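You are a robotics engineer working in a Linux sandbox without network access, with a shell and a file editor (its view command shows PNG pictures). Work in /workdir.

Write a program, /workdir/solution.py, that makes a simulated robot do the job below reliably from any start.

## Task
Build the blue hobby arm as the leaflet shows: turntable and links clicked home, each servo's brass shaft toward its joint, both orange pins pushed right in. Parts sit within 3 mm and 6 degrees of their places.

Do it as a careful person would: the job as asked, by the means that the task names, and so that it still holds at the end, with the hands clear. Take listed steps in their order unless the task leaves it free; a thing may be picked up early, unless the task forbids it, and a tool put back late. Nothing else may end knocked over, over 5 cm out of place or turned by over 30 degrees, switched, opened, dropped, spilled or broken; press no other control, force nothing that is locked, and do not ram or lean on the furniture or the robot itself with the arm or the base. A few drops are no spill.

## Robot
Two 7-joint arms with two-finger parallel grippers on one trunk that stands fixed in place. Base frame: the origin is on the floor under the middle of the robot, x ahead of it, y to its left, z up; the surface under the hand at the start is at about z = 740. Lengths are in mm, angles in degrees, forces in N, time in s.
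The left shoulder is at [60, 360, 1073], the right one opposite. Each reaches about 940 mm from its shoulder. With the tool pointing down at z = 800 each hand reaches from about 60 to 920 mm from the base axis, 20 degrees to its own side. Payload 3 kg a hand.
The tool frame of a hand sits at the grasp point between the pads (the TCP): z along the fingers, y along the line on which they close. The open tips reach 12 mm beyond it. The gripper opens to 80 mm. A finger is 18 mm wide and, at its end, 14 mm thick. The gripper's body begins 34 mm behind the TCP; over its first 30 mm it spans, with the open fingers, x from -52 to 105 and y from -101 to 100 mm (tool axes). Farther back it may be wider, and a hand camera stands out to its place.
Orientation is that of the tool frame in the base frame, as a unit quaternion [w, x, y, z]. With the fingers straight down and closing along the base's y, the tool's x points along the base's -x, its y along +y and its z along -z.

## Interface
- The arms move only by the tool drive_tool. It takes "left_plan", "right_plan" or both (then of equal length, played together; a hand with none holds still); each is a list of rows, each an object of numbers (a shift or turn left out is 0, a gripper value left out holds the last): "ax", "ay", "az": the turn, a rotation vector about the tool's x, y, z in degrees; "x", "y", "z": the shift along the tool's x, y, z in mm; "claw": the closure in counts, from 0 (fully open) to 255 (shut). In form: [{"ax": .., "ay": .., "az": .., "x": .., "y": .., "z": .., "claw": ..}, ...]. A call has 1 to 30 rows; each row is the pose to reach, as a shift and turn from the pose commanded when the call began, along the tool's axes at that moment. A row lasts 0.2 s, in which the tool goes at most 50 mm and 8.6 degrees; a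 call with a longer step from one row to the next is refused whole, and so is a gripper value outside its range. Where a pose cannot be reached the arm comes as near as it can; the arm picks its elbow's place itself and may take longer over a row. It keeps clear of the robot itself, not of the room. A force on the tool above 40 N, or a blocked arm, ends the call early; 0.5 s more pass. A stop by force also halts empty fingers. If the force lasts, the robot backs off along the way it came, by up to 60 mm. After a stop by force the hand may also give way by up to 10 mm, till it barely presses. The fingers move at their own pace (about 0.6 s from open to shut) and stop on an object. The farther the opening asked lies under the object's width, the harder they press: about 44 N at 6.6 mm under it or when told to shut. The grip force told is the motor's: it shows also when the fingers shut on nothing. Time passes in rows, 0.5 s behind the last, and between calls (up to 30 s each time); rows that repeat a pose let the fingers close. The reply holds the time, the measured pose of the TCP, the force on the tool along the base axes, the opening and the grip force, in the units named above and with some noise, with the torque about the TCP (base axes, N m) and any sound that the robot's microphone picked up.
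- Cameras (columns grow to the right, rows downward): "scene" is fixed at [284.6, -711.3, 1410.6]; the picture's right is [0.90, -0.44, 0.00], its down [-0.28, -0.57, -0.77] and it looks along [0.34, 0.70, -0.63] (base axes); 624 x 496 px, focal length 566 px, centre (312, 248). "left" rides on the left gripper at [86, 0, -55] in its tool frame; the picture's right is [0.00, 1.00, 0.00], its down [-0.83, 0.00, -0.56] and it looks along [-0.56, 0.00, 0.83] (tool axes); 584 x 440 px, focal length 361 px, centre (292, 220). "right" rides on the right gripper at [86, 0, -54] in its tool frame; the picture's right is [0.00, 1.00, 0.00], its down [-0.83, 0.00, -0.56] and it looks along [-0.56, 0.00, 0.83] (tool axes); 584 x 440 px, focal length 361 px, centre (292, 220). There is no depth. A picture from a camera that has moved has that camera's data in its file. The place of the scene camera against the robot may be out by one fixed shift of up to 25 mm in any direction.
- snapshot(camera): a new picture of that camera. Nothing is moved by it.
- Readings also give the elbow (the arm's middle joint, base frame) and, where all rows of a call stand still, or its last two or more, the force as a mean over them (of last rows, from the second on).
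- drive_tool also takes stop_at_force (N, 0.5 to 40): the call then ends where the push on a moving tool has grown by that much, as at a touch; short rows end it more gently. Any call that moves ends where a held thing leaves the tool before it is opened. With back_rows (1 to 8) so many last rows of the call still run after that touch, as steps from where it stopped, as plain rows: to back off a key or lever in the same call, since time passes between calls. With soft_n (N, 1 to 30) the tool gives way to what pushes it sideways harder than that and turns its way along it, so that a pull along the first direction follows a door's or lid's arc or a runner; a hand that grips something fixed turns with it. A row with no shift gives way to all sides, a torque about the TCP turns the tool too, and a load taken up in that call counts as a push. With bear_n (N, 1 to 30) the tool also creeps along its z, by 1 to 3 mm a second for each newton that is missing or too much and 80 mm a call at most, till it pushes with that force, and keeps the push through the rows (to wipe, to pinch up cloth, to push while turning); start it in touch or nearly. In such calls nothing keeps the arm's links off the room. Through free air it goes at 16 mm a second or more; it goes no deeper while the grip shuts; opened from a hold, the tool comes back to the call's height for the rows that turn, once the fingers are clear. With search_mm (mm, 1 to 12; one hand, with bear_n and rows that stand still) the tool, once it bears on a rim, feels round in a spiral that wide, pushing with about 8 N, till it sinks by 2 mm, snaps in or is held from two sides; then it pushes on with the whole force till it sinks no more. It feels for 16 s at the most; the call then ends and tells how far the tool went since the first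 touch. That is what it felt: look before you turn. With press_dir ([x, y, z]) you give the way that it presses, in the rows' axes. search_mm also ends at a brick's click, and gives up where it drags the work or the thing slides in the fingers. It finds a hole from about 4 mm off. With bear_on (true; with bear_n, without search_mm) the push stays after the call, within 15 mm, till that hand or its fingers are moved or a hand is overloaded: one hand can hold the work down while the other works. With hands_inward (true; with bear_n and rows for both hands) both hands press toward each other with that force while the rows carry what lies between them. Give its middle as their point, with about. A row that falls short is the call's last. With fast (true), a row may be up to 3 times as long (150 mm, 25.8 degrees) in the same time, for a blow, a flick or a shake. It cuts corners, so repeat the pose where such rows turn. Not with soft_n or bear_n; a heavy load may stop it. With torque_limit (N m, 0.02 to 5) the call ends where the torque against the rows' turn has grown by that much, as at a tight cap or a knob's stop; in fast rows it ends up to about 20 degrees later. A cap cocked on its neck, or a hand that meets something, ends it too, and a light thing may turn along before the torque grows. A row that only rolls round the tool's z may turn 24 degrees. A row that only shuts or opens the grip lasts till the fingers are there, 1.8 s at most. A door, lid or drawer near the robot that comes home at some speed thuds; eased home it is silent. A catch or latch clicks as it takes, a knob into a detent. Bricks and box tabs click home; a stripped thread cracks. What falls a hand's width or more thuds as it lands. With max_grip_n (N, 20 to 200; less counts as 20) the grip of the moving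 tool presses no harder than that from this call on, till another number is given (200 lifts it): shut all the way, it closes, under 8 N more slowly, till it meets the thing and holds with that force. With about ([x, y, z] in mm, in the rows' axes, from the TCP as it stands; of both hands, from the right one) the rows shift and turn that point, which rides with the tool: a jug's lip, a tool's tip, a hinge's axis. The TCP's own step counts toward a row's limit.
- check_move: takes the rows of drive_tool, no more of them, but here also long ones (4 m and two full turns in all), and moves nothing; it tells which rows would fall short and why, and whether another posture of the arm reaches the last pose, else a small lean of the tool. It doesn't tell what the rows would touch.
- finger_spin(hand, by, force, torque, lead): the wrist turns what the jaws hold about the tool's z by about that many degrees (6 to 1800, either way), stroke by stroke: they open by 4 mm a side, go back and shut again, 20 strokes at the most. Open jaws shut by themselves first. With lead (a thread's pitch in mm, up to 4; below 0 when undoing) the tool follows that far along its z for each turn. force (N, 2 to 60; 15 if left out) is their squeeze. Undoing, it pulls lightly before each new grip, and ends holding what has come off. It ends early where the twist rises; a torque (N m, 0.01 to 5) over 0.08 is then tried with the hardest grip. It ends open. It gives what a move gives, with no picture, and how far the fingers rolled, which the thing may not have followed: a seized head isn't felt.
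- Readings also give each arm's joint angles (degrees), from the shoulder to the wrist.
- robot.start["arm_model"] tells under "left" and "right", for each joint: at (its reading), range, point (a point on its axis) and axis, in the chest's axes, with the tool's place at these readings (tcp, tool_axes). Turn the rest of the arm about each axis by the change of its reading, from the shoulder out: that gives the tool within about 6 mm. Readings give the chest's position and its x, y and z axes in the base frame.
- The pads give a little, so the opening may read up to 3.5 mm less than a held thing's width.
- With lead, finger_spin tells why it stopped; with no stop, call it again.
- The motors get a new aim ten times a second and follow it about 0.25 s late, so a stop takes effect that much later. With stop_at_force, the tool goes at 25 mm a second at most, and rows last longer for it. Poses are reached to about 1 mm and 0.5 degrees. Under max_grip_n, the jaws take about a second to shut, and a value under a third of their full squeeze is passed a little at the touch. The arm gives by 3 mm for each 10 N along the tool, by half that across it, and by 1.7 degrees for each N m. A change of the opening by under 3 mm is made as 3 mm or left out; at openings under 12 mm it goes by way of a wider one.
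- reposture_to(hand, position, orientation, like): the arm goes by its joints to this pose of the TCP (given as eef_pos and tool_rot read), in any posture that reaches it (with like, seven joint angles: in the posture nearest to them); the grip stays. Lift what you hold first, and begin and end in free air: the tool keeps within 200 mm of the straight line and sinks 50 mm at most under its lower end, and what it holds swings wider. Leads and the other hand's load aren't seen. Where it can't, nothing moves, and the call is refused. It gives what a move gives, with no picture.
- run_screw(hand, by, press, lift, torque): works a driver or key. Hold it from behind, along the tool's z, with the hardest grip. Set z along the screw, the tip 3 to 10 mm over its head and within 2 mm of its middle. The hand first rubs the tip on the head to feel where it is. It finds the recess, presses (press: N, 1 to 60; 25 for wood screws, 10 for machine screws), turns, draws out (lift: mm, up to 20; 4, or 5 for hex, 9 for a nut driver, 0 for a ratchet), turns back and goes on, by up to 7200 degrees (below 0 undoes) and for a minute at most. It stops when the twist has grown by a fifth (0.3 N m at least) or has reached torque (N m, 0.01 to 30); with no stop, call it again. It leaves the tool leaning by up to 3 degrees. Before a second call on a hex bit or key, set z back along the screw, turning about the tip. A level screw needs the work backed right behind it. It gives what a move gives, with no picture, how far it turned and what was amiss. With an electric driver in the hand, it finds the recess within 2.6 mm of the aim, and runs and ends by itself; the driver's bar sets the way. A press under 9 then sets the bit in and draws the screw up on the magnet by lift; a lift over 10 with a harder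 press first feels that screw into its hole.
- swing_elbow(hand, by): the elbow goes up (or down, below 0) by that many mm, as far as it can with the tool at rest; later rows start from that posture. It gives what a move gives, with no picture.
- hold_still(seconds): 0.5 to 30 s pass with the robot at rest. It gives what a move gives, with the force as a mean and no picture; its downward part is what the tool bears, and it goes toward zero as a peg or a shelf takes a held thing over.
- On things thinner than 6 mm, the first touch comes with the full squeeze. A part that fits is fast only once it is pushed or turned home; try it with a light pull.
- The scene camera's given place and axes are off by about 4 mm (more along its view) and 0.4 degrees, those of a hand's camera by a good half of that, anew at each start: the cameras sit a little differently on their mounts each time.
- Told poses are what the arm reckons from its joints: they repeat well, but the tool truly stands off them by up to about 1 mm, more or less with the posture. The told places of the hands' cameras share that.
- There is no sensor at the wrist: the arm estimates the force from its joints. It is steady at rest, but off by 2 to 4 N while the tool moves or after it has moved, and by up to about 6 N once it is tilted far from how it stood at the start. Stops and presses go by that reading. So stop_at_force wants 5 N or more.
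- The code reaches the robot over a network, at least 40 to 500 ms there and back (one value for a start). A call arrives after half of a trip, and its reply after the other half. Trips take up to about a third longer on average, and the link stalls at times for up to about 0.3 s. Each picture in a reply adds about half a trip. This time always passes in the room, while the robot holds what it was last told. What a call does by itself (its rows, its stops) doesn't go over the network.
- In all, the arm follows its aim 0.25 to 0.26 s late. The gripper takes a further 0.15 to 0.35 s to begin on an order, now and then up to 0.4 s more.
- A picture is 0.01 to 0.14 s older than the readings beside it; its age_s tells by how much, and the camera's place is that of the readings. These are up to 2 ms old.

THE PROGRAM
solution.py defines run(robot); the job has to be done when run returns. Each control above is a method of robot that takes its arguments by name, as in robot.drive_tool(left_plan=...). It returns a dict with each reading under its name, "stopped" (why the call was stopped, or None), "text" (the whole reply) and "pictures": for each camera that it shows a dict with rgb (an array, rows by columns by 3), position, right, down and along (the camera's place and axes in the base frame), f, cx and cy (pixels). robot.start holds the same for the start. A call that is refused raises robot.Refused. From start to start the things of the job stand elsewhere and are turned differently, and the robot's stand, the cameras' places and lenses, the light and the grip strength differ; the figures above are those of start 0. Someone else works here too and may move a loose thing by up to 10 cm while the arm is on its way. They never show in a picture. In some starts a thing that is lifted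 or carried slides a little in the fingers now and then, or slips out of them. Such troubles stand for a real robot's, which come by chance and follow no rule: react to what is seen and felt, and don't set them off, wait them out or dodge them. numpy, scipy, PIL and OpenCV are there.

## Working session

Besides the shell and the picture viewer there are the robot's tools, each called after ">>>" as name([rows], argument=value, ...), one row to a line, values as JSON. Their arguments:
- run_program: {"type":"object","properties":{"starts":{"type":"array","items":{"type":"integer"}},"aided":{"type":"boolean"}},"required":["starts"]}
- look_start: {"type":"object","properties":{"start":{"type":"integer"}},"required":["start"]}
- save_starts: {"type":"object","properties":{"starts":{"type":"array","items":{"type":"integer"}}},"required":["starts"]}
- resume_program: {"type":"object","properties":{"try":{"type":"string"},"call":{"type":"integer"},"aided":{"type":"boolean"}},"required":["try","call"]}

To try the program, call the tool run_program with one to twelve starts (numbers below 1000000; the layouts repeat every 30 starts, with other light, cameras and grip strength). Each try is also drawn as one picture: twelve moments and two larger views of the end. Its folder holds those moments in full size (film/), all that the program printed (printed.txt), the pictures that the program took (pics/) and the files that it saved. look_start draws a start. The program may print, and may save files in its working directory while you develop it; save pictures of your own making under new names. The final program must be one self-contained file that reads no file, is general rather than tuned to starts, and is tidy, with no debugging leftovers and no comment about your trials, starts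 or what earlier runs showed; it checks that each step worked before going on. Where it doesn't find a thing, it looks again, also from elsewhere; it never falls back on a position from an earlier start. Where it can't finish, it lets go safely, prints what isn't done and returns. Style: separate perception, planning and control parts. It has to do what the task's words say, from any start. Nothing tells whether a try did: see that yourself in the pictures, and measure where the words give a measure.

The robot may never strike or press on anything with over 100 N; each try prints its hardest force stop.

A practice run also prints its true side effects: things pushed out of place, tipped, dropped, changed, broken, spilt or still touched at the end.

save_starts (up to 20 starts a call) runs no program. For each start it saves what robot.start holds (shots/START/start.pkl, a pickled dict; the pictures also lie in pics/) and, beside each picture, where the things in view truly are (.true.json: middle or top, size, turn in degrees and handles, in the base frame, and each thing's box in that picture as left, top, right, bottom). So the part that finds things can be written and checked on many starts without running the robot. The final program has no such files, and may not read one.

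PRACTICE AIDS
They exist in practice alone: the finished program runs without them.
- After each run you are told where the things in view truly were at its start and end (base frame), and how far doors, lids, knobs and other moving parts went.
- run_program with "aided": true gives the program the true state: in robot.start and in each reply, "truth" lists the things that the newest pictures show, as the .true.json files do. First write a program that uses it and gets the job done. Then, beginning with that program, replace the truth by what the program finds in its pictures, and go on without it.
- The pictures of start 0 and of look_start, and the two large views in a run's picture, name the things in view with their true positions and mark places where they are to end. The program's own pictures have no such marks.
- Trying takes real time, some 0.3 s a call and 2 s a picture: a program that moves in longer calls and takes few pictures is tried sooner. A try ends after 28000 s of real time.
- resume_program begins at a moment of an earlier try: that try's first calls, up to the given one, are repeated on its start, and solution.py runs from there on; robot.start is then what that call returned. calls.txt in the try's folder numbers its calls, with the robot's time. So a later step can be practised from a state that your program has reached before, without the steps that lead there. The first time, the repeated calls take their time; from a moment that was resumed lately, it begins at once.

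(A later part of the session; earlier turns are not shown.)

```bash
cd /workdir; cat src/j_build.py
```

```text
# Camera places (x, y, heading, dip) high over the table: the first in the robot's frame, the others from the base.
FIRST_LOOKS = {"right": [(340, -240, 0, 56), (400, -300, 40, 56), (540, -360, 75, 56)],
               "left": [(340, -40, 0, 56), (400, 300, -40, 56), (540, 360, -75, 56)]}
SURVEY = {"right": [(-130, -215, 0, 62), (-120, -480, 0, 56), (-60, -330, -45, 56), (-150, -535, 90, 56),
                    (70, -495, 90, 56), (100, -175, 135, 56), (30, -275, 180, 64), (-70, -75, -90, 60)],
          "left": [(-330, 225, -45, 56), (-110, 105, 0, 62), (-110, 385, -90, 56), (70, 285, -90, 56),
                   (50, 45, 180, 64), (-10, -75, 90, 60)]}
SURVEY_HEIGHT = TABLE + 370
BASE_LOOKS = [(0, 56, 260), (60, 50, 280), (140, 65, 240), (-70, 56, 260)]


def unseen_space(far):
    """What the arms keep out of till they have seen the table: all that is low, and the leaflet's side."""
    solids = box((0, 1300), 2000, (TABLE, TABLE + 135), OTHER) + box((far, 1300), 2000, (TABLE, TABLE + 265), OTHER)
    return Space([(Shape(solids), np.eye(4))])


class Observer:
    """Moves the arms through free air and looks at the scene."""

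    def __init__(self, robot):
        self.machine = Machine(robot)
        self.planner = Planner(self.machine.arms)
        self.scene, self.unseen = None, unseen_space(800)
        self.holder = self.load = self.grip = None
        self.last_seen = {}

    def space(self, *without):
        return self.unseen or Space(self.scene.bodies(*without), self.scene.clutter)

    @property
    def held(self):
        """The load as a thing in the room."""
        return Thing(self.load.kind, self.machine.tool(self.holder) @ self.load.pose)

    @property
    def doubt(self):
        """How far the load may swing out of its place if it turns between the pads."""
        reach = np.linalg.norm(self.load.probes[:, ::2], axis=1).max()
        return max(0.3 * reach, 25 * self.grip.is_rough)

    def mover(self, hand, *without):
        machine, idle = self.machine, other(hand)
        space = self.space(*without).beside(machine.arms[idle], machine.joints(idle), machine.opening(idle))
        mover = Mover(machine.arms[hand], space.plus(self.held.body) if self.holder == idle else space,
                      machine.joints(hand), machine.opening(hand))
        if self.holder == hand:
            mover.load, mover.doubt = self.load, self.doubt
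        return mover

    def helper(self, hand, tools, *without):
        """A mover for the other hand that keeps clear of this hand at some poses near its own."""
        mover, arm = self.mover(other(hand), *without), self.machine.arms[hand]
        for posture in arm.solve(np.array(tools), self.machine.joints(hand), ease=False, margin=3)[0]:
            mover.space = mover.space.beside(arm, posture, min(self.machine.opening(hand) + 14, 80))
        return mover

    def travel(self, hand, tool, joints):
        if not self.machine.travel(self.mover(hand), tool, joints, insist=True):
            raise Trouble(f"the {hand} arm has no free way")

    def try_travel(self, hand, tool, insist=False):
        """Goes to a pose in any posture; returns whether it could."""
        mover = self.mover(hand)
        (joints,), (cost,) = mover.postures(tool[None])
        return cost < np.inf and mover.room(tool[None])[0] > 5 and self.machine.travel(mover, tool, joints, insist)

    def try_parking(self, hand, insist=False):
        aside = pose(DOWNWARD, (330, 580 * SIDE[hand], 1130))
        return np.linalg.norm((self.machine.tool(hand) - aside)[:3, 3]) < 20 or self.try_travel(hand, aside, insist)

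    def park(self, hand):
        """Takes an arm to its own side; if the other is in the way, that goes first."""
        if not self.try_parking(hand):
            self.try_parking(other(hand))
            if not self.try_parking(hand, insist=True):
                raise Trouble(f"the {hand} arm cannot get out of the way")

    def view(self, hand):
        machine, idle = self.machine, other(hand)
        screen = hand_shape(round(machine.opening(idle))), machine.tool(idle)
        return View(machine.picture(hand), machine.rigs[hand], machine.opening(hand), [screen])

    def views_from(self, hand, looks):
        """Views from those of some camera places (eye, heading, dip) that the hand can get to."""
        self.park(other(hand))
        mount = self.machine.rigs[hand].mount
        return [self.view(hand) for look in looks if self.try_travel(hand, look_pose(mount, *look))]

    def high_views(self, hand, origin, places):
        return self.views_from(hand, [((origin[0] + x, origin[1] + y, SURVEY_HEIGHT), heading, dip)
                                      for x, y, heading, dip in places])

    def look_at(self, mover, points, distance, unlike=()):
        """Takes a hand to where its camera sees some points well; returns whether it could."""
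        hand = mover.arm.hand
        lookouts = self.planner.lookouts(mover, self.machine.rigs[hand].mount, points, distance, unlike)
        return any(self.machine.travel(self.mover(hand), tool, joints) for tool, joints in lookouts[:6])

    def close_views(self, points, count, distance, unlike=()):
        """So many views of some points from different sides, by the nearer hand or else by the other."""
        views, nearer = [], HANDS[int(points[:, 1].mean() < 0)]
        for hand in (nearer, other(nearer)):
            while len(views) < count:
                self.park(other(hand))
                if not self.look_at(self.mover(hand), points, distance, [view.eye for view in [*unlike, *views]]):
                    break
                views.append(self.view(hand))
        return views

    def survey(self):
        """Finds the base, calibrates the cameras on it, and finds all else on the table."""
        views, base = [], None
        for places in zip(*FIRST_LOOKS.values()):
            if not base:
                for hand, place in zip(FIRST_LOOKS, places):
                    views += self.high_views(hand, (0, 0), [place])
                for rig in self.machine.rigs.values():
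                    rig.wood = wood_colour([view.rgb for view in views if view.rig is rig])
                base = find_base(views)
        if not base:
            raise Trouble("the base is nowhere to be seen")
        self.unseen = unseen_space(base.centre[0] + 180)
        for hand in HANDS:
            views += self.high_views(hand, base.centre, SURVEY[hand])
            aims = [(-SIDE[hand] * heading, dip, far) for heading, dip, far in BASE_LOOKS]
            views += self.views_from(hand, [(base.centre - far * sight(heading, dip), heading, dip)
                                            for heading, dip, far in aims])
        self.scene = Scene(base, views)
        for kind in self.scene.missing():
            self.scene.search(kind, views)
        self.scene.map_clutter(views)
        self.unseen = None

    def find(self, kind, near):
        """Looks for a thing: first round a place, then everywhere."""
        views = self.close_views(lifted(circle(70, 12) + near[:2], TABLE + 10), 3, 300)
        if self.scene.search(kind, views, near[:2] + np.array([[-170], [170]])):
            return
        for hand in HANDS:
            views += self.high_views(hand, self.scene.base.centre, SURVEY[hand])
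        if not self.scene.search(kind, views):
            raise Trouble(f"the {kind.name} is nowhere to be seen")

    def forget(self, thing):
        """Takes a thing out of the scene, to be looked for again."""
        self.scene.things.remove(thing)
        self.last_seen[thing.kind] = thing.centre

    def review(self, thing, views):
        """Corrects the pose of a loose thing, which the last of some views must show; returns the match."""
        match = self.scene.review(thing, views)
        if not match or not match.fits(views[-1]):
            self.forget(thing)
            raise Trouble(f"the {thing.kind.name} is not where it was")
        return match

    def inspect(self, thing):
        """Takes a close look at a loose thing from two sides, and returns the views."""
        views = self.close_views(thing.probes, 2, 110 + 1.2 * thing.kind.shape.radius)
        if views:
            self.review(thing, views)
        return views


class Handler(Observer):
    """Picks things up, passes them on and lays them down. The load's pose is in the frame of the holder's tool."""

    @contextmanager
    def attempt(self, tool):
        """Has the planner shun a pose of the tool if what is done there fails."""
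        try:
            yield
        except Trouble:
            self.planner.failed.append(tool)
            raise

    def take(self, hand, kind, grip):
        self.holder, self.load = hand, Thing(kind, inverse(grip.tool))
        self.grip = Grip(grip.tool, grip.width, is_rough=grip.is_rough)

    def check_load(self):
        """Notices if the load has slipped out, or has turned so that the jaws have another opening."""
        if not self.load:
            return
        if self.machine.was_stopped or not self.grip.explains(self.machine.opening(self.holder)):
            self.machine.set_opening(self.holder, 0)
        opening, held = self.machine.opening(self.holder), self.held
        if opening < EMPTY_JAWS:
            self.last_seen[held.kind] = held.centre
            self.holder = self.load = self.grip = None
            raise Trouble(f"the {held.kind.name} slipped out")
        if not self.grip.explains(opening):
            self.grip = Grip(self.grip.tool, max(self.grip.width, opening + 2), is_rough=True)
            raise Trouble(f"the {held.kind.name} has turned in the jaws")

    def see_load(self, views, wobble):
        """Corrects where the load sits in the jaws; the first view is the holder's. Returns the match."""
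        before, match = self.load.pose, self.scene.in_jaws(self.load, views, wobble)
        self.grip = Grip(inverse(self.load.pose), self.grip.width, is_rough=not match.is_sound)
        if not match.is_sound or self.load.kind.apart(before, self.load.pose) > 4:
            raise Trouble(f"the {self.load.kind.name} has slid in the jaws")
        return match

    def close_on(self, hand, grip, goal, retreat, opening):
        """Takes open jaws to a pose and shuts them. If they do not hold the thing as they should, they go back."""
        machine = self.machine
        machine.glide(hand, slid(goal, 0.6 * retreat))
        if machine.feel(hand, goal) < 2.5:
            machine.set_opening(hand, 0)
            if grip.explains(machine.opening(hand)):
                return
            machine.set_opening(hand, opening)
        machine.glide(hand, slid(goal, retreat))
        raise Trouble("the jaws missed")

    def grasp(self, thing, pick, views):
        """Picks a thing up."""
        machine, hand, planned = self.machine, pick.arm.hand, thing.pose
        self.park(other(hand))
        machine.set_opening(hand, pick.opening)
        with self.attempt(pick.tool):
            self.travel(hand, slid(pick.tool, pick.retreat), pick.joints)
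        view = self.view(hand)
        match, on_thing = self.review(thing, views + [view]), inverse(planned) @ pick.tool
        room = self.space().hand_room((thing.pose @ on_thing)[None], pick.opening)[0]
        if room < -0.6 or thing.kind.apart(planned, thing.pose) > 6:
            raise Trouble(f"the {thing.kind.name} lies otherwise than it seemed")
        with self.attempt(pick.tool):
            self.close_on(hand, pick.grip, match.as_seen(view) @ on_thing, pick.retreat, pick.opening)
        self.scene.things.remove(thing)
        self.take(hand, thing.kind, pick.grip)
        down = machine.tool(hand)
        is_up = any(machine.feel(hand, slid(down, pick.lift), 15, 0) < 5 for _ in range(2))
        self.check_load()
        if not is_up:
            machine.feel(hand, down, 5)
            self.forget(self.release(pick))
            raise Trouble(f"the {thing.kind.name} does not come free")

    def draw_back(self, hand, offset):
        """Draws open jaws off a thing; if they catch on it, they open wider."""
        machine = self.machine
        goal = slid(machine.tool(hand), offset)
        if machine.feel(hand, goal, 12, 4) > 15:
            machine.set_opening(hand, min(machine.opening(hand) + 12, 80))
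            if machine.feel(hand, goal, 12, 4) > 15:
                raise Trouble(f"the {hand} hand is caught")

    def release(self, access):
        """Lets go of the load, draws the hand back, and returns the part as a thing of the scene."""
        machine, hand, thing = self.machine, self.holder, self.held
        machine.set_opening(hand, access.opening)
        self.scene.things.append(thing)
        self.holder = self.load = self.grip = None
        self.draw_back(hand, access.retreat)
        return thing

    def lay_down(self):
        """Lays the load on a bare spot."""
        hand, grip = self.holder, self.grip
        layings = self.planner.layings(self.space(), self.held, [grip], [hand], self.scene.base)
        laying = best_of(layings) or min(layings, key=lambda laying: laying.cost, default=None)
        if not laying:
            raise Trouble(f"there is no place for the {self.load.kind.name}")
        self.park(other(hand))
        with self.attempt(laying.tool):
            self.travel(hand, slid(laying.tool, (30 + 1.6 * self.doubt) * Z), laying.joints)
        self.check_load()
        short = self.machine.feel(hand, laying.tool, 5)
        thing = self.release(laying)
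        if grip.is_rough or short > 4 or not thing.kind.rests_firmly(thing.pose[2, :3]):
            self.forget(thing)

    def hand_over(self, handover):
        """Passes the load to the other hand, which first has a look at it from the side."""
        machine, giver, taker, grip = self.machine, self.holder, other(self.holder), handover.taker.grip
        opening, ready = grip.opening(Handover.SPARE), handover.where @ grip.tool @ shift(-Access.RETREAT * Z)
        with self.attempt(handover.taker.tool):
            self.park(taker)
            self.travel(giver, handover.where @ self.grip.tool, handover.postures[0])
            self.check_load()
            machine.set_opening(taker, opening)
            eyes = [machine.eye(giver), (ready @ machine.rigs[taker].mount)[:3, 3]]
            views = [self.view(taker)] if self.look_at(self.mover(taker), self.held.probes, 170, eyes) else []
            self.travel(taker, ready, handover.postures[1])
            self.check_load()
            views = [self.view(giver), *views, self.view(taker)]
            goal = self.see_load(views, ARM_WOBBLE).as_seen(views[-1]) @ grip.tool
            self.close_on(taker, grip, goal, -Access.RETREAT * goal[:3, 2], opening)
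        machine.set_opening(giver, self.grip.opening(Handover.SPARE))
        self.take(taker, self.load.kind, grip)
        self.draw_back(giver, -Access.RETREAT * machine.tool(giver)[:3, 2])
        self.check_load()

    def set_aside(self, thing, views):
< truncated lines 299-323 >
...turn points[order[:len(points) * 2 // 3]]

    def line_up(self, step, fitting, hands):
        """Brings the load straight before its seat, by sight; returns the tool's pose at which it is in."""
        machine, hand, parent = self.machine, self.holder, self.scene.parent(step)
        on_parent = inverse(parent.pose) @ fitting.thing.pose
        for _ in range(4):
            views = [self.view(eye) for eye in hands]
            self.scene.anchor(parent, views, [self.held.body])
            match, place = self.see_load(views, NO_WOBBLE), parent.pose @ on_parent
            goal = machine.tool(hand) @ inverse(views[0].tool) @ place @ self.grip.tool
            _, aside, angle = misplacement(step, place, match.pose)
            if aside < 2 and angle < 2:
                break
            machine.glide(hand, slid(goal, fitting.lift), 4)
        return goal

    def poke(self, hand, touches, way):
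        """Brings shut jaws to just before the first of some touches that they can get to. Returns the tool's pose
        at the touch, or None."""
        if touches:
            self.machine.set_opening(hand, 0)
        return next((tool for _, tool, joints in touches
                     if self.machine.travel(self.mover(hand), slid(tool, -30 * way), joints)), None)

    @contextmanager
    def steadied(self, step, hand, tools):
        """While a hand works high on the arm, at some poses, the other holds the turntable down if it can."""
        machine, helper, touch = self.machine, other(hand), None
        for spots in HOLD_DOWN_SPOTS if step.levers else ():
            turntable = self.scene.part(TURNTABLE)
            touches = self.planner.touches(self.helper(hand, tools, turntable), turntable, spots, -Z, 0)
            touch = self.poke(helper, touches, -Z)
            if touch is not None:
                machine.glide(helper, slid(touch, 3 * Z), 5)
                machine.lean(helper, 22)
                break
        try:
            yield
        finally:
            if touch is not None:
                machine.glide(helper, slid(touch, 38 * Z), 5)

    def insert(self, step, fitting, goal):
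        """Slides the load, which is lined up, into its seat. Where it meets a rim, it tries a little to the side."""
        machine, hand, way = self.machine, self.holder, -unit(fitting.lift)
        for before in (4, 8):
            machine.glide(hand, slid(goal, fitting.lift + before * way), 2)
        unloaded, ends = machine.force(hand), slid(goal, SEARCH @ self.scene.seat(step)[:3, :3].T)
        for is_retry, end in enumerate(ends):
            if is_retry:
                machine.nudge(hand, across((end - machine.tool(hand))[:3, 3], way) - 5 * way)
            self.check_load()
            machine.creep(hand, end, way, step.touch, unloaded)
            if (goal - machine.tool(hand))[:3, 3] @ way < 2.6:
                return
        machine.glide(hand, slid(goal, fitting.lift), 5)
        raise Trouble(f"the {step.kind.name} does not go in")

    def fit(self, step, fitting):
        """Puts the load into its seat, and returns it as a thing of the scene."""
        machine, hand = self.machine, self.holder
        self.park(other(hand))
        with self.attempt(fitting.tool):
            self.travel(hand, slid(fitting.tool, fitting.lift), fitting.joints)
        self.check_load()
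        tools = [fitting.tool, slid(fitting.tool, fitting.retreat)]
        eye, points = machine.eye(hand), self.joint_points(step, self.held)
        level_eye = points.mean(0) + across(eye - points.mean(0), unit(fitting.lift))
        watched = self.look_at(self.helper(hand, tools), points, 170, [eye, level_eye])
        self.check_load()
        goal = self.line_up(step, fitting, [hand, other(hand)][:1 + watched])
        with self.steadied(step, hand, tools):
            self.insert(step, fitting, goal)
            self.check_load()
            if step.parent is PALM:
                machine.glide(hand, self.scene.straightening(PALM) @ machine.tool(hand), 0.5)
            return self.release(fitting)

    def reach_for(self, step, part, way, depth):
        """Brings the better placed hand to just before a part's button; returns it and its pose at the touch."""
        movers = {hand: Mover(arm, self.space(part), arm.home, 0) for hand, arm in self.machine.arms.items()}
        touches = {hand: self.planner.touches(movers[hand], part, step.button[None], way, depth) for hand in HANDS}
        costs = {hand: step.cost(hand) + touches[hand][0][0] for hand in HANDS if touches[hand]}
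        for hand in sorted(costs, key=costs.get):
            self.park(other(hand))
            touch = self.poke(hand, touches[hand], way)
            if touch is not None:
                return hand, touch
        return None, None

    def press(self, step, part, force):
        """Pushes a part with the fingertips: with a force till it snaps in, or with none just as far as its seat.
        Returns whether it snapped."""
        machine, seat = self.machine, self.scene.seat(step)
        way = seat[:3, :3] @ step.way
        out = (seat - part.pose)[:3, 3] @ way
        hand, touch = self.reach_for(step, part, way, out)
        if not hand:
            return False
        view = self.view(hand)
        self.scene.anchor(self.scene.parent(step), [view], [])
        touch = machine.tool(hand) @ inverse(view.tool) @ touch
        with self.steadied(step, hand, [touch]):
            for before in (14, 8, 3):
                machine.glide(hand, slid(touch, -before * way), 4)
            end = slid(touch, (out + (6 if force else -0.2 * step.levers)) * way)
            gone, snapped = machine.creep(hand, end, way, force or step.touch, machine.force(hand))
            machine.nudge(hand, -gone)
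            machine.glide(hand, slid(touch, -30 * way), 6)
        return snapped

    def click_again(self):
        """After a catch was heard to let go, presses each one home; the turntable's is reached through its servo."""
        self.machine.popped, built = False, self.scene.built
        turntable, servo, *links = [step for step in STEPS if step.click or step.kind is LARGE_SERVO]
        for step in [servo if servo in built else turntable, *links]:
            if step in built:
                self.press(step, built[step], step.click or turntable.click)

    def measure(self, step, part):
        """How far a part that was put in stands out of its seat, with all earlier catches home."""
        if self.machine.popped:
            self.click_again()
        earlier = []
        for _ in range(2):
            earlier = self.close_views(self.joint_points(step, part), 2, 170, earlier)
            out = self.scene.standing_out(step, part, earlier)
            if out is not None:
                return out
        raise Trouble(f"the {step.kind.name} is not in its seat")

    def finish(self, step, part, tolerance):
        """Checks a part that was put in, and presses it till it is home."""
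        is_fast = not step.click
        for more in (0, 4, 4):
            if self.measure(step, part) < tolerance and is_fast:
                return
            is_fast |= self.press(step, part, step.click and step.click + more)
        if self.measure(step, part) > (1.6 if is_fast else 0.7):
            raise Trouble(f"the {step.kind.name} is not home")

    def recheck(self):
        """Checks again the parts that no catch holds. One that is not home has to be fitted anew."""
        built = self.scene.built
        for step in [step for step in built if not step.click and step.parent is not BASE]:
            try:
                self.finish(step, built[step], 1.6)
            except Trouble:
                self.scene.unbuild(step)
                raise


class Builder(Fitter):
    """Goes through the leaflet's steps."""

    def __init__(self, robot):
        super().__init__(robot)
        self.in_the_way, self.is_done = [], False

    @property
    def steps_left(self):
        return [step for step in STEPS if not self.scene or step not in self.scene.built]

    @property
    def meeting_spot(self):
        return np.array([self.scene.base.centre[0] - 220, 0, TABLE + 150])

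    def deliver(self, step):
        """Puts the load in, or else passes it to the other hand, or else lays it down."""
        space, seat, planner = self.space(), self.scene.seat(step), self.planner
        fitting = best_of(planner.fittings(space, step, seat, [self.grip], [self.holder]))
        if fitting:
            part = self.fit(step, fitting)
            self.finish(step, part, 1.1)
            return self.scene.built.update({step: part})
        holding = Access(self.machine.arms[self.holder], space, self.load, self.grip, Z, None, 0)
        holding.extra = 0
        takers = planner.fittings(space, step, seat, grips_of(step.kind), [other(self.holder)])
        handover = best_of(handovers([holding], takers, self.meeting_spot))
        return self.hand_over(handover) if handover else self.lay_down()

    def best_pick(self, space, step, seat, picks):
        """The pick that leads to a fitting at the least cost, by itself or through a handover, or None."""
        direct = self.planner.direct(space, step, seat, picks)
        options = [(direct.cost + direct.extra, direct.chosen[0])] if direct else []
        if picks and (not direct or options[0][0] > 7):
            takers = self.planner.fittings(space, step, seat, grips_of(step.kind))
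            handover = best_of(handovers(picks, takers, self.meeting_spot))
            options += [(handover.cost + handover.extra + 1, handover.giver)] if handover else []
        return min(options, key=lambda option: option[0], default=(0, None))[1]

    def make_room(self, point, wanted):
        """Sets aside a loose thing near a point, other than the one that is wanted."""
        nearness = {thing: np.linalg.norm(thing.probes - point, axis=1).min() for thing in self.scene.loose()}
        for thing in sorted(nearness, key=nearness.get):
            if thing is not wanted and nearness[thing] < 150 and self.set_aside(thing, self.inspect(thing)):
                return
        raise Trouble(f"there is no room to work on the {wanted.kind.name}")

    def fetch(self, step):
        """Picks up the part for a step; where that cannot lead to its seat, moves it or what is in the way."""
        seat = self.scene.seat(step)
        if not self.scene.loose(step.kind):
            return self.find(step.kind, seat[:3, 3])
        thing = min(self.scene.loose(step.kind), key=lambda thing: np.linalg.norm(thing.centre - seat[:3, 3]))
        views, space = self.inspect(thing), self.space(thing)
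        out, aside, _ = misplacement(step, seat, thing.pose)
        is_in = aside < 6 and out < step.depth
        lift = -(seat[:3, :3] @ step.way) * (step.depth + 15) if is_in else 60 * Z
        pick = self.best_pick(space, step, seat, self.planner.picks(space, thing, lift))
        if pick:
            self.grasp(thing, pick, views)
        elif not best_of(self.planner.fittings(space, step, seat, grips_of(step.kind))):
            self.make_room(seat[:3, 3], thing)
        elif not self.set_aside(thing, views):
            self.make_room(thing.centre, thing)

    def access_cost(self, step, seat, thing, space, later):
        """What it costs to get a part from a space to its seat in a later one."""
        picks = self.planner.picks(space, thing)
        plan = self.planner.direct(later, step, seat, picks) or best_of(picks)
        return plan.cost + plan.extra + 5 * isinstance(plan, Access) if plan else np.inf

    def crowded(self):
        """The loose parts that lie on the base, or will be hard to get at once the arm stands beside them."""
        base, waiting = self.scene.base, self.scene.loose()
        seats, standing, found = {BASE: base.pose}, [], []
        for step in STEPS:
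            seat = seats[step.kind] = seats[step.parent] @ step.seat
            distances = {thing: np.linalg.norm((thing.probes - base.centre)[:, :2], axis=1).min()
                         for thing in waiting if thing.kind is step.kind}
            thing = min(distances, key=distances.get, default=None)
            if thing and standing and distances[thing] < 190:
                space = self.space(thing, *set(self.scene.loose()) - set(waiting))
                later = space.plus(*standing)
                costs = [self.access_cost(step, seat, thing, each, later) for each in (space, later)]
                found += [thing] * bool(distances[thing] < 50 or costs[1] > costs[0] + 1)
            waiting = [each for each in waiting if each is not thing]
            standing.append((step.kind.shape, seat))
        return found

    def advance(self, step):
        """Does the next thing that leads on to a step or, with none left, to the end."""
        self.check_load()
        if self.load:
            is_ready = step and self.load.kind is step.kind and not self.grip.is_rough and not self.machine.popped
            self.deliver(step) if is_ready else self.lay_down()
        elif self.machine.popped:
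            self.click_again()
            self.recheck()
        elif self.last_seen:
            self.find(*self.last_seen.popitem())
        elif self.in_the_way:
            thing = self.in_the_way[0]
            if thing not in self.scene.things or not self.set_aside(thing, self.inspect(thing)):
                del self.in_the_way[0]
        elif step:
            self.fetch(step)
        else:
            self.recheck()
            self.is_done = not self.machine.popped

    def build(self):
        self.survey()
        self.in_the_way = self.crowded()
        self.assemble()

    def assemble(self):
        tries = Counter({STEPS[0]: -4 * len(self.in_the_way)})
        while not self.is_done:
            step = next(iter(self.steps_left), None)
            tries[step] += 1
            if tries[step] > (24 if step else 5):
                raise Trouble(f"the {step.kind.name} could not be fitted" if step else "the last check fails")
            try:
                self.advance(step)
            except Trouble as trouble:
                print(f"Trying again: {trouble}.")

    def withdraw(self):
        """Lays down what is still held, and takes both hands clear and back to where they began."""
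        actions = [self.lay_down] * bool(self.load) + [partial(self.park, hand) for hand in 2 * HANDS]
        for action in actions + [partial(self.try_travel, hand, arm.tool) for hand, arm in self.machine.arms.items()]:
            try:
                action()
            except Trouble as trouble:
                print(f"While withdrawing: {trouble}.")


def run(robot):
    builder = Builder(robot)
    try:
        builder.build()
        print("The arm is built.")
    except Exception as trouble:
        parts = ", ".join(step.kind.name for step in builder.steps_left)
        print(f"Not done: {trouble}. Still to be fitted: {parts or 'nothing'}.")
    builder.withdraw()
```

```bash
cd /workdir; cat dev/w.sh; dev/w.sh 042_start48 100 395 | tr '|' '\n' | grep -v '^\[[0-9]*\] [lr] \[' | cut -c1-230 | head -90
```

```text
#!/bin/bash
# w.sh RUN from to : compact window of a log
d=$(ls -d /workdir/runs/$1* | tail -1)
awk -F'[][ ]' -v a=$2 -v b=$3 '$2>=a && $2<=b' $d/log.txt | grep -v CHECK | tr -s ' ' | sed -e 's/ [0-9]*s\]/]/' -e "s/{'stop_at_force': \([0-9]*\)}/s\1/" -e 's/misplacement out.aside.angle/mis/' -e 's/-0\.0\b/0/g; s/\.0\b//g; s/, / /g; s/drive //; s/ {} / /; s/ F \[/ [/; s/ *$//' -e 's/; the commanded.*//' | cut -c1-150 | paste -sd'|' | fold -w 6000
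[101] review gripper finger sup 0.74 [0.73 0.77] like 0.98 n 345 wob [0.3 0.4] [-0.2 0.1 0.4 0.4 0.1 -0.3]
[101] GRASP gripper finger left grip [10. 0. 24.] w13 tilt 12 open 27 cost 0.2+0.2 at [ 651.7 -100.7 762. ]
[107] review gripper finger sup 0.77 [0.72 0.78 0.83] like 0.98 n 511 wob [0.3 0.2 0.2] [-0.2 0.1 0.2 0 0 0.2]
[109] l s7 [651.4 -100.8 762.9] [-0.7 0 1.8] w 27.5
[111] l s15 [650.8 -100.7 823.2] [-1.5 -0.9 0.4] w 12.3
[111] LAY DOWN
[113] l s5 [384.2 -208.4 762.3] [0.2 -0.8 0.4] w 12.3 stopped in row 18 (left hand): TOUCH
[115] l s12 [376.6 -198.5 816] [-0.1 -1.4 1.3] w 27.3
[123] review base motor None [0 0 0 0 0 0]
[123] PRINT Trying again: the base motor is not where it was.
[129] search base motor (array([-92. 20. 3.]) array([ 0.02 -0.01 1. ]))
[135] review base motor sup 0.68 [0.64 0.71] like 0.90 n 331 wob [0.1 0.2] [0.3 0.1 -0.5 -0.3 1.1 0]
[135] mis [-5.37 93.62 0.11]
[135] GRASP base motor left grip [ 0. 0. 21.] w28 tilt 0 open 42 cost 0.1+0.2 at [528.3 35.5 760.2]
[138] review base motor sup 0.65 [0.65 0.7 0.61] like 0.92 n 499 wob [0.1 0.3 0.3] [0.2 -0.2 -0.3 -0.1 -0.1 0.1]
[140] l s7 [528.1 34.5 759.5] [-0.7 -1.5 0.4] w 42.2
[142] l s15 [528.1 34.3 819.8] [-1.6 -0.2 0.2] w 26.4
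[142] FIT base motor left grip [ 0. 0. 21.] w28 tilt 0 open 42 cost 0.4+1 at [619.7 15.3 765.6]
[148] anchor base sup 0.73 [0.81 0.6] like 0.95 n 845 wob [0.3 0.3] [0 0 0 0 0 0]
[148] in_jaws sup 0.67 [0.81 0.4] like 0.91 n 173 wob [0 0] [0.6 -0.2 -0.7 -0.2 -0.7 0]
[148] mis [24.01 0.64 0.86]
[148] goal [620.1 15.3 764.6]
[157] CREEP 9.5/0.2 [-1.8 -0.2 5.6]
[163] CREEP 9.5/0.2 [-0.6 2 6.1]
[169] CREEP 9/0.4 [-1.8 0.8 6.6]
[173] CREEP 9.3/0.8 [-0.7 3.1 5.9]
[179] CREEP 7.1/0.9 [-4.8 1.8 6.2]
[183] CREEP 8.9/0.2 [-5.2 1.4 6.7]
[188] CREEP 9.1/0.3 [-0.2 1.6 5.7]
[193] CREEP 9.4/0.4 [-1.1 1.1 5.5]
[199] CREEP 9.4/0.7 [0.8 1.1 6.8]
[204] CREEP 9.5/0.3 [0 0.4 6]
[210] CREEP 9.2/0.6 [1.4 0.7 6.3]
[215] CREEP 8.6/0.8 [-1.9 0.1 7.1]
[222] CREEP 5.9/0.4 [-3 2 5.5]
 26.6
[227] CREEP 6/0.7 [-3.3 0.3 6]
[232] CREEP 6.1/1.7 [-5.6 0.8 6.5]
[233] PRINT Trying again: the base motor does not go in.
[233] FIT base motor left grip [ 1. 0. 20.] w28 tilt 1 open 42 cost 0.5+1.3 at [620.4 15.5 764.9]
[240] anchor base sup 0.75 [0.81 0.65] like 0.95 n 839 wob [0.1 0.3] [0 0 0 0 0 0]
[240] in_jaws sup 0.70 [0.75 0.58] like 0.95 n 171 wob [0 0] [0.5 0 -0.2 0.2 -1.2 0]
[240] mis [23.41 0.61 1.2 ]
[240] goal [620.7 15.5 764.5]
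[250] CREEP 9.2/0.6 [-1.7 1.6 7.1]
[255] CREEP 9.4/0.9 [-0.5 1.6 6.5]
[260] CREEP 8.7/0.8 [-2.8 0.9 6.5]
[264] CREEP 9.8/0.7 [-0.3 1 5.6]
[272] CREEP 5.9/2 [-4 1.6 6.6]
[276] CREEP 8.7/1.2 [-5.5 2.6 7.3]
[281] CREEP 8.4/0.4 [-5 2.1 7.3]
[285] CREEP 9.7/0.4 [-2.7 2.9 6.6]
[290] CREEP 10.4/0.4 [-2.4 1.9 6]
[297] CREEP 9.8/0.7 [0.7 1.3 7]
[301] CREEP 9.6/0.3 [-0.2 1.3 6.4]
[309] CREEP 6/1.3 [-3.9 2.2 6.8]
[314] CREEP 5.9/0.5 [-3.2 3 6.7]
[317] CREEP 7.7/0.4 [-3.5 3 6.1]
[322] CREEP 9.4/0.6 [-0.7 1.4 6.9]
[323] PRINT Trying again: the base motor does not go in.
[323] FIT base motor left grip [ 1. 0. 20.] w28 tilt 2 open 42 cost 0.5+1.4 at [620.9 15.6 764.7]
[330] anchor base sup 0.74 [0.81 0.63] like 0.93 n 833 wob [0.1 0.3] [0 0 0 0 0 0]
[330] in_jaws sup 0.75 [0.74 0.75] like 0.92 n 170 wob [0 0] [0.1 0 0 0 -0.2 0]
[330] mis [23.22 0.37 0.27]
[330] goal [620.9 15.3 764.5]
.1] [0.5 0.2 0.7] w 26.6
[338] CREEP 9.6/0.3 [-0.9 0.2 5.5]
[344] CREEP 8.1/1.9 [-4.4 0.9 5.8]
[349] CREEP 9.7/1.3 [-1.4 -1 6.7]
[355] CREEP 9.4/0.3 [-2.8 -0.2 8.1]
[363] CREEP 5.9/2.4 [-3.8 0.5 6.6]
[365] CREEP 7.8/1.9 [-7.9 0 6]
[378] CREEP 0/0.2 [1 1.4 1.5]
[380] l s12 [622.1 14.4 818.8] [0 -1.4 1] w 41.6
[386] anchor base sup 0.76 [0.75 0.76] like 0.98 n 1346 wob [0.4 0.1] [0 0 0 0 0 0]
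[386] mis [0.06 0.67 0.2 ]
[390] review ring bearing sup 0.81 [0.85 0.77] like 0.94 n 1127 wob [0.1 0.1] [0.1 0.1 -0.1 0 0 -0.2]
[390] mis [-20.04 149.89 0.08]
[390] GRASP ring bearing left grip [ 0. 0. 18.] w58 tilt 0 open 72 cost 0.2+0.4 at [557.3 151.6 757.6]
[393] review ring bearing sup 0.81 [0.85 0.77 0.81] like 0.91 n 1688 wob [0.1 0.1 0] [0 0 0 0 0 -0.5]
[395] l s7 [557.4 151.5 756.6] [-0.5 -2.3 -0.1] w 72.6
```

```bash
cd /workdir; ls runs/042_start48 | head -80; ls runs/042_start48 | wc -l
```

```text
calls.txt
clutter.pkl
cp059.pkl
cp081.pkl
cp097.pkl
cp1004.pkl
cp1024.pkl
cp1029.pkl
cp1036.pkl
cp1048.pkl
cp1093.pkl
cp1104.pkl
cp1144.pkl
cp115.pkl
cp1156.pkl
cp1194.pkl
cp1201.pkl
cp1217.pkl
cp123.pkl
cp1234.pkl
cp1273.pkl
cp129.pkl
cp142.pkl
cp233.pkl
cp323.pkl
cp386.pkl
cp397.pkl
cp423.pkl
cp437.pkl
cp503.pkl
cp515.pkl
cp551.pkl
cp564.pkl
cp654.pkl
cp677.pkl
cp746.pkl
cp761.pkl
cp774.pkl
cp790.pkl
cp882.pkl
cp899.pkl
cp978.pkl
cp993.pkl
cp995.pkl
cp996.pkl
film
film.png
log.txt
o066_review.jpg
o072_review.jpg
o086_review.jpg
o089_review.jpg
o1009_review.jpg
o1014_review.jpg
o101_review.jpg
o1029_review.jpg
o1041_review.jpg
o1044_review.jpg
o1054_jaws.jpg
o107_review.jpg
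o1093_measure.jpg
o1097_review.jpg
o1100_review.jpg
o1110_jaws.jpg
o1144_measure.jpg
o1149_review.jpg
o1152_review.jpg
o1162_jaws.jpg
o1194_measure.jpg
o1209_review.jpg
o1213_review.jpg
o1229_jaws.jpg
o123_review.jpg
o1241_jaws.jpg
o1273_measure.jpg
o1281_measure.jpg
o1287_measure.jpg
o1296_measure.jpg
o1302_measure.jpg
o1306_measure.jpg
128
```

```bash
cd /workdir; dev/w.sh 042_start48 148 386 | tr '|' '\n' | grep -B1 CREEP | grep -v '^--' | cut -c1-100 | paste - - | head -50; dev/w.sh 042_start48 365 386 | tr '|' '\n'; grep -n -i "base\b" runs/042_start48/printed.txt | head; ls runs/042_start48/*.json runs/042_start48/*.txt; grep -n "SEARCH" src/*.py
```

```text
[157] l [620.3 15.2 774.1] [-3.3 -1.4 6.9] w 26.4	[157] CREEP 9.5/0.2 [-1.8 -0.2 5.6]
[163] l [620.1 14.2 774.1] [-2.1 0.8 7.4] w 26.6	[163] CREEP 9.5/0.2 [-0.6 2 6.1]
[169] l [620.1 15.8 773.6] [-3.3 -0.4 7.9] w 26.6	[169] CREEP 9/0.4 [-1.8 0.8 6.6]
[173] l [621.4 14.3 773.9] [-2.2 1.9 7.2] w 26.6	[173] CREEP 9.3/0.8 [-0.7 3.1 5.9]
[179] l [618.5 15.4 771.7] [-6.3 0.6 7.5] w 26.6	[179] CREEP 7.1/0.9 [-4.8 1.8 6.2]
[183] l [620.7 15.6 773.5] [-6.7 0.2 8] w 26.6	[183] CREEP 8.9/0.2 [-5.2 1.4 6.7]
[188] l [619.6 14.8 773.7] [-1.7 0.4 7] w 26.6	[188] CREEP 9.1/0.3 [-0.2 1.6 5.7]
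[193] l [620.9 13.3 774] [-2.6 -0.1 6.8] w 26.6	[193] CREEP 9.4/0.4 [-1.1 1.1 5.5]
[199] l [622.5 14.5 774] [-0.7 -0.1 8.1] w 26.6	[199] CREEP 9.4/0.7 [0.8 1.1 6.8]
[204] l [621.7 15.7 774.1] [-1.5 -0.8 7.3] w 26.6	[204] CREEP 9.5/0.3 [0 0.4 6]
[210] l [621.4 16.9 773.8] [-0.1 -0.5 7.6] w 26.6	[210] CREEP 9.2/0.6 [1.4 0.7 6.3]
[215] l [619.7 16.2 773.2] [-3.4 -1.1 8.4] w 26.6	[215] CREEP 8.6/0.8 [-1.9 0.1 7.1]
[222] l [618.1 15.7 770.5] [-4.5 0.8 6.8] w 26.6	[222] CREEP 5.9/0.4 [-3 2 5.5]
[227] l [617.7 14.6 770.6] [-4.8 -0.9 7.3] w 26.6	[227] CREEP 6/0.7 [-3.3 0.3 6]
[232] l [617.9 14.5 770.7] [-7.1 -0.4 7.8] w 26.6	[232] CREEP 6.1/1.7 [-5.6 0.8 6.5]
[250] l [620.1 15.3 773.7] [-3.4 -0.3 7.1] w 26.6	[250] CREEP 9.2/0.6 [-1.7 1.6 7.1]
 773.9] [-2.2 -0.3 6.5] w 26.6	[255] CREEP 9.4/0.9 [-0.5 1.6 6.5]
[260] l [619.9 16.5 773.2] [-4.5 -1 6.5] w 26.6	[260] CREEP 8.7/0.8 [-2.8 0.9 6.5]
[264] l [622.1 15.4 774.3] [-2 -0.9 5.6] w 26.6	[264] CREEP 9.8/0.7 [-0.3 1 5.6]
[272] l [618 15.2 770.4] [-5.7 -0.3 6.6] w 26.6	[272] CREEP 5.9/2 [-4 1.6 6.6]
[276] l [620.8 17 773.2] [-7.2 0.7 7.3] w 26.6	[276] CREEP 8.7/1.2 [-5.5 2.6 7.3]
[281] l [620.1 14.7 772.9] [-6.7 0.2 7.3] w 26.6	[281] CREEP 8.4/0.4 [-5 2.1 7.3]
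[285] l [621 13.7 774.2] [-4.4 1 6.6] w 26.6	[285] CREEP 9.7/0.4 [-2.7 2.9 6.6]
[290] l [622.3 15.2 774.9] [-4.1 0 6] w 26.6	[290] CREEP 10.4/0.4 [-2.4 1.9 6]
[297] l [622.9 15.8 774.3] [-1 -0.6 7] w 26.6	[297] CREEP 9.8/0.7 [0.7 1.3 7]
[301] l [621.3 16.9 774.1] [-1.9 -0.6 6.4] w 26.6	[301] CREEP 9.6/0.3 [-0.2 1.3 6.4]
[309] l [618.8 17.7 770.5] [-5.6 0.3 6.8] w 26.6	[309] CREEP 6/1.3 [-3.9 2.2 6.8]
[314] l [618.5 16.3 770.4] [-4.9 1.1 6.7] w 26.6	[314] CREEP 5.9/0.5 [-3.2 3 6.7]
[317] l [619.3 15 772.2] [-5.2 1.1 6.1] w 26.6	[317] CREEP 7.7/0.4 [-3.5 3 6.1]
[322] l [620.4 13.4 773.9] [-2.4 -0.5 6.9] w 26.6	[322] CREEP 9.4/0.6 [-0.7 1.4 6.9]
[338] l [621.1 15 774.1] [-1.1 -0.1 5.7] w 26.6	[338] CREEP 9.6/0.3 [-0.9 0.2 5.5]
[344] l [619 13.9 772.6] [-4.6 0.6 6] w 26.6	[344] CREEP 8.1/1.9 [-4.4 0.9 5.8]
[349] l [622.1 16.4 774.2] [-1.6 -1.3 6.9] w 26.6	[349] CREEP 9.7/1.3 [-1.4 -1 6.7]
[355] l [621.8 14.5 773.9] [-3 -0.5 8.3] w 26.6	[355] CREEP 9.4/0.3 [-2.8 -0.2 8.1]
[363] l [617.7 15.4 770.4] [-4 0.2 6.8] w 26.6	[363] CREEP 5.9/2.4 [-3.8 0.5 6.6]
15.4 772.3] [-8.1 -0.3 6.2] w 26.6	[365] CREEP 7.8/1.9 [-7.9 0 6]
[378] l [620.2 14.6 764.5] [0.8 1.1 1.7] w 26.6	[378] CREEP 0/0.2 [1 1.4 1.5]
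[365] l [619.8 15.4 772.3] [-8.1 -0.3 6.2] w 26.6
[365] CREEP 7.8/1.9 [-7.9 0 6]
[366] l [622.1 15.3 775.4] [-1.4 -0.7 -0.7] w 26.6
[367] l [621 15.5 774.5] [-1.1 -1.2 -0.3] w 26.6
[368] l [620.8 14.6 773.3] [-0.5 -0.8 -0.5] w 26.6
[369] l [621 14.5 772.1] [-0.2 -0.3 0] w 26.6
[370] l [620.9 14.4 771.2] [-0.3 -0.1 -0.2] w 26.6
[371] l [620 15.1 769.7] [-0.5 -0.1 0.4] w 26.6
[372] l [620.3 15.1 768.3] [0.1 -0.4 0.5] w 26.6
[373] l [620 15.2 767.1] [-0.8 -0.1 0.1] w 26.6
[374] l [620.2 15.3 766.1] [-0.9 0.3 -0.5] w 26.6
[375] l [620.2 15.3 766.1] [-1 0.5 -0.6] w 26.6
[376] l [620.3 15.2 765.1] [-1.2 0.2 0] w 26.6
[377] l [620.3 15.2 765.1] [-0.9 0.2 0.1] w 26.6
[378] l [620.2 14.6 764.5] [0.8 1.1 1.7] w 26.6
[378] CREEP 0/0.2 [1 1.4 1.5]
[379] l [620.3 14.8 763.5] [-0.6 -0.4 -0.2] w 41.6
[380] l s12 [622.1 14.4 818.8] [0 -1.4 1] w 41.6
[386] anchor base sup 0.76 [0.75 0.76] like 0.98 n 1346 wob [0.4 0.1] [0 0 0 0 0 0]
[386] mis [0.06 0.67 0.2 ]
1:1317 calls 2008s; lay upper arm; lay joint pin; lay gripper finger; 123:the base motor is not where it was.; 233:the base motor does not go in.; 323:the base motor does not go in.; handover; 774:the forearm has slid in the jaws.; handover; 995:the right arm stopped: stopped (right hand): the held thing left the tool; the commanded pose is now the measured one.; 996:the small servo slipped out.; lay small servo; 1029:the small servo is not where it was.; handover; 1314:The arm is built.
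runs/042_start48/calls.txt
runs/042_start48/log.txt
runs/042_start48/printed.txt
src/j_build.py:313:SEARCH = lifted(np.vstack([(0, 0), circle(0.9, 6)[[0, 3, 1, 4, 2, 5]], circle(1.8, 8, 0.5)]), 0)
src/j_build.py:371:        unloaded, ends = machine.force(hand), slid(goal, SEARCH @ self.scene.seat(step)[:3, :3].T)ls: cannot access 'runs/042_start48/*.json': No such file or directory
```

```bash
cd /workdir; cat src/i_machine.py; sed -n 296,326p src/j_build.py; ls runs/042_start48/o1[24]* runs/042_start48/o[23]*
```

```text
# =============================================================== CONTROL


class Trouble(Exception):
    """Something did not go as planned."""


def rows_to(start, goal, pace, ending):
    """The rows that lead straight from one pose to another, slowly over so many mm at the end."""
    move = inverse(start) @ goal
    step = np.concatenate([move[:3, 3], Rotation.from_matrix(move[:3, :3]).as_rotvec(degrees=True)])
    length = max(np.linalg.norm(step[:3]), 2.5 * np.linalg.norm(step[3:]), 0.01)
    ending = min(ending, length)
    marks = [*np.linspace(0, length - ending, math.ceil((length - ending) / pace) + 1)[1:],
             *np.linspace(length - ending, length, math.ceil(ending / 1.5) + 1)[1:], length, length]
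    return [dict(zip(("x", "y", "z", "ax", "ay", "az"), (step * mark / length).tolist())) for mark in marks]


class Machine:
    """The robot's arms, jaws and cameras, with poses as the rigs correct them."""

    def __init__(self, robot):
        self.robot, self.readings = robot, dict(robot.start)
        self.arms = {hand: Arm(robot.start, hand) for hand in HANDS}
        self.rigs = {hand: Rig(inverse(self.told_tool(hand)) @ told_camera(robot.start["pictures"][hand]))
                     for hand in HANDS}
        self.landings, self.popped = {hand: [] for hand in HANDS}, False

    def call(self, control, **arguments):
        try:
            reply = getattr(self.robot, control)(**arguments)
        except self.robot.Refused as refusal:
            raise Trouble(f"the robot refused a move: {refusal}") from None
        self.readings.update(reply)
        self.popped |= "pop" in reply["text"]
        return reply

    def told_tool(self, hand):
        turned = Rotation.from_quat(np.roll(self.readings[hand + "_tool_rot"], -1))
        return pose(turned.as_matrix(), self.readings[hand + "_eef_pos"])

    def tool(self, hand):
        return self.rigs[hand].true_tool(self.told_tool(hand))

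    def eye(self, hand):
        return (self.tool(hand) @ self.rigs[hand].mount)[:3, 3]

    def joints(self, hand):
        return np.radians(self.readings[hand + "_joint angles"])

    def opening(self, hand):
        return float(np.clip(self.readings[hand + "_grip_width"], 0, 80))

    @property
    def was_stopped(self):
        return bool(self.readings.get("stopped"))

    def force(self, hand):
        return np.array(self.readings[hand + "_ft_force"])

    def picture(self, hand):
        return self.call("snapshot", camera=hand)["pictures"][hand]

    def drive(self, hand, rows, **how):
        return self.call("drive_tool", **{hand + "_plan": rows}, **how)

    def set_opening(self, hand, opening):
        self.drive(hand, [{"claw": round(255 * (1 - opening / 80))}] * 2)

    def glide(self, hand, goal, pace=12, ending=0, **how):
        """Moves the tool straight to a nearby pose. The arm lands a little beside its aim, each time
        otherwise, so the move starts from where the last few landings put it on average."""
        start, landings = self.tool(hand), self.landings[hand]
        if landings:
            start[:3, 3] = np.mean(landings, 0)
        stopped = self.drive(hand, rows_to(start, goal, pace, ending), **how)["stopped"]
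        moved = [] if stopped else [landing + (goal - start)[:3, 3] for landing in landings[-3:]]
        self.landings[hand] = moved + [self.tool(hand)[:3, 3]]

    def feel(self, hand, goal, force=7, ending=14):
        """Glides gently, and stops at a touch; returns how far short of the goal the tool is."""
        self.glide(hand, goal, 5, ending, stop_at_force=force)
        return np.linalg.norm((self.tool(hand) - goal)[:3, 3])

    def nudge(self, hand, offset):
        self.landings[hand] = []
        return self.drive(hand, rows_to(np.eye(4), shift(offset @ self.tool(hand)[:3, :3]), 4, 0))

    def creep(self, hand, goal, way, limit, unloaded):
        """Takes the tool along a way in small steps, till it is at a pose, something snaps in or it pushes with the
        limit. It steers for the pose, but gives way to a clear push from the side. Returns how far it was told to
        go, and whether something snapped."""
        gone, snapped = np.zeros(3), False
        while not snapped and gone @ way < 70:
            felt, offset = self.force(hand) - unloaded, (goal - self.tool(hand))[:3, 3]
            push, sideways = -felt @ way, across(felt, way)
            if offset @ way < 0.3 or push > limit:
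                break
            if push < 2 and np.linalg.norm(sideways) < 2.5:
                aside = 0.35 * beyond(across(offset, way), 0.2)
            elif push < 4 < np.linalg.norm(sideways):
                aside = 0.6 * unit(sideways)
                goal = slid(goal, aside)
            else:
                aside = 0.2 * beyond(sideways, 4)
            step = np.clip(0.4 * offset @ way, 0.6, 1.2) * way + np.clip(aside, -0.6, 0.6)
            reply = self.nudge(hand, step)
            gone, snapped = gone + step, "snap" in reply["text"]
            if reply["stopped"]:
                return np.zeros(3), snapped
        return gone, snapped

    def lean(self, hand, force):
        """Bears straight down, and keeps doing so till the hand is moved."""
        self.drive(hand, [{}] * 10, bear_n=force, bear_on=True, press_dir=(-Z @ self.tool(hand)[:3, :3]).tolist())
        self.landings[hand] = []

    def reposture(self, hand, goal, joints):
        """Has the robot take an arm to a told pose by its joints; returns whether it agreed to."""
        turned = np.roll(Rotation.from_matrix(goal[:3, :3]).as_quat(), 1)
        self.landings[hand] = []
        try:
            reply = self.call("reposture_to", hand=hand, position=goal[:3, 3].tolist(),
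                              orientation=turned.tolist(), like=np.degrees(joints).tolist())
        except Trouble:
            return False
        if reply["stopped"]:
            raise Trouble(f"the {hand} arm stopped: {reply['stopped']}")
        return True

    def travel(self, mover, tool, joints, insist=False):
        """Takes an arm through free air to a pose, in the posture nearest to these joints; if it must, also by
        a tight way. A stage that the robot refuses is halved. Returns whether there was a way."""
        arm, hand = mover.arm, mover.arm.hand
        last = arm.solve(tool[None], joints, ease=False, margin=3)[0][0]
        path = mover.path(last) or (mover.tight_path(last) if insist else None)
        if path is None:
            return False
        stages = [stage for start, end in zip([mover.joints] + path, path) for stage in mover.stages(start, end)]
        refusals = 0
        while stages and refusals < 3:
            goal = arm.forward(stages[0])[0][0] if stages[1:] else shift(self.rigs[hand].offset) @ tool
            if self.reposture(hand, goal, stages[0]):
                del stages[0]
            else:
                stages.insert(0, (self.joints(hand) + stages[0]) / 2)
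                refusals += 1
        return not stages
        self.check_load()

    def set_aside(self, thing, views):
        """Moves a loose thing to a bare spot; returns whether there was a way to pick it up."""
        space = self.space(thing)
        for find_picks in (self.planner.picks, self.planner.rough_picks):
            picks = find_picks(space, thing)
            picks = varied(picks, 24) if len(picks) > 120 else picks
            layings = self.planner.layings(space, thing, [pick.grip for pick in picks], HANDS, self.scene.base)
            plan = best_of(pairings(picks, layings))
            if plan:
                self.grasp(thing, plan.chosen[0], views)
                self.lay_down()
                return True
        return False


SEARCH = lifted(np.vstack([(0, 0), circle(0.9, 6)[[0, 3, 1, 4, 2, 5]], circle(1.8, 8, 0.5)]), 0)


class Fitter(Handler):
    """Puts parts into their seats, presses them home and checks them."""

    def joint_points(self, step, part):
        """Points on a part and on its parent near the place where they meet."""
        points = np.vstack([part.probes, self.scene.parent(step).probes])
        order = np.argsort(np.linalg.norm(points - self.scene.seat(step)[:3, 3], axis=1))
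        return points[order[:len(points) * 2 // 3]]

    def line_up(self, step, fitting, hands):
        """Brings the load straight before its seat, by sight; returns the tool's pose at which it is in."""
runs/042_start48/o1209_review.jpg
runs/042_start48/o1213_review.jpg
runs/042_start48/o1229_jaws.jpg
runs/042_start48/o123_review.jpg
runs/042_start48/o1241_jaws.jpg
runs/042_start48/o1273_measure.jpg
runs/042_start48/o1281_measure.jpg
runs/042_start48/o1287_measure.jpg
runs/042_start48/o1296_measure.jpg
runs/042_start48/o148_jaws.jpg
runs/042_start48/o240_jaws.jpg
runs/042_start48/o330_jaws.jpg
runs/042_start48/o386_measure.jpg
runs/042_start48/o390_review.jpg
runs/042_start48/o393_review.jpg
```

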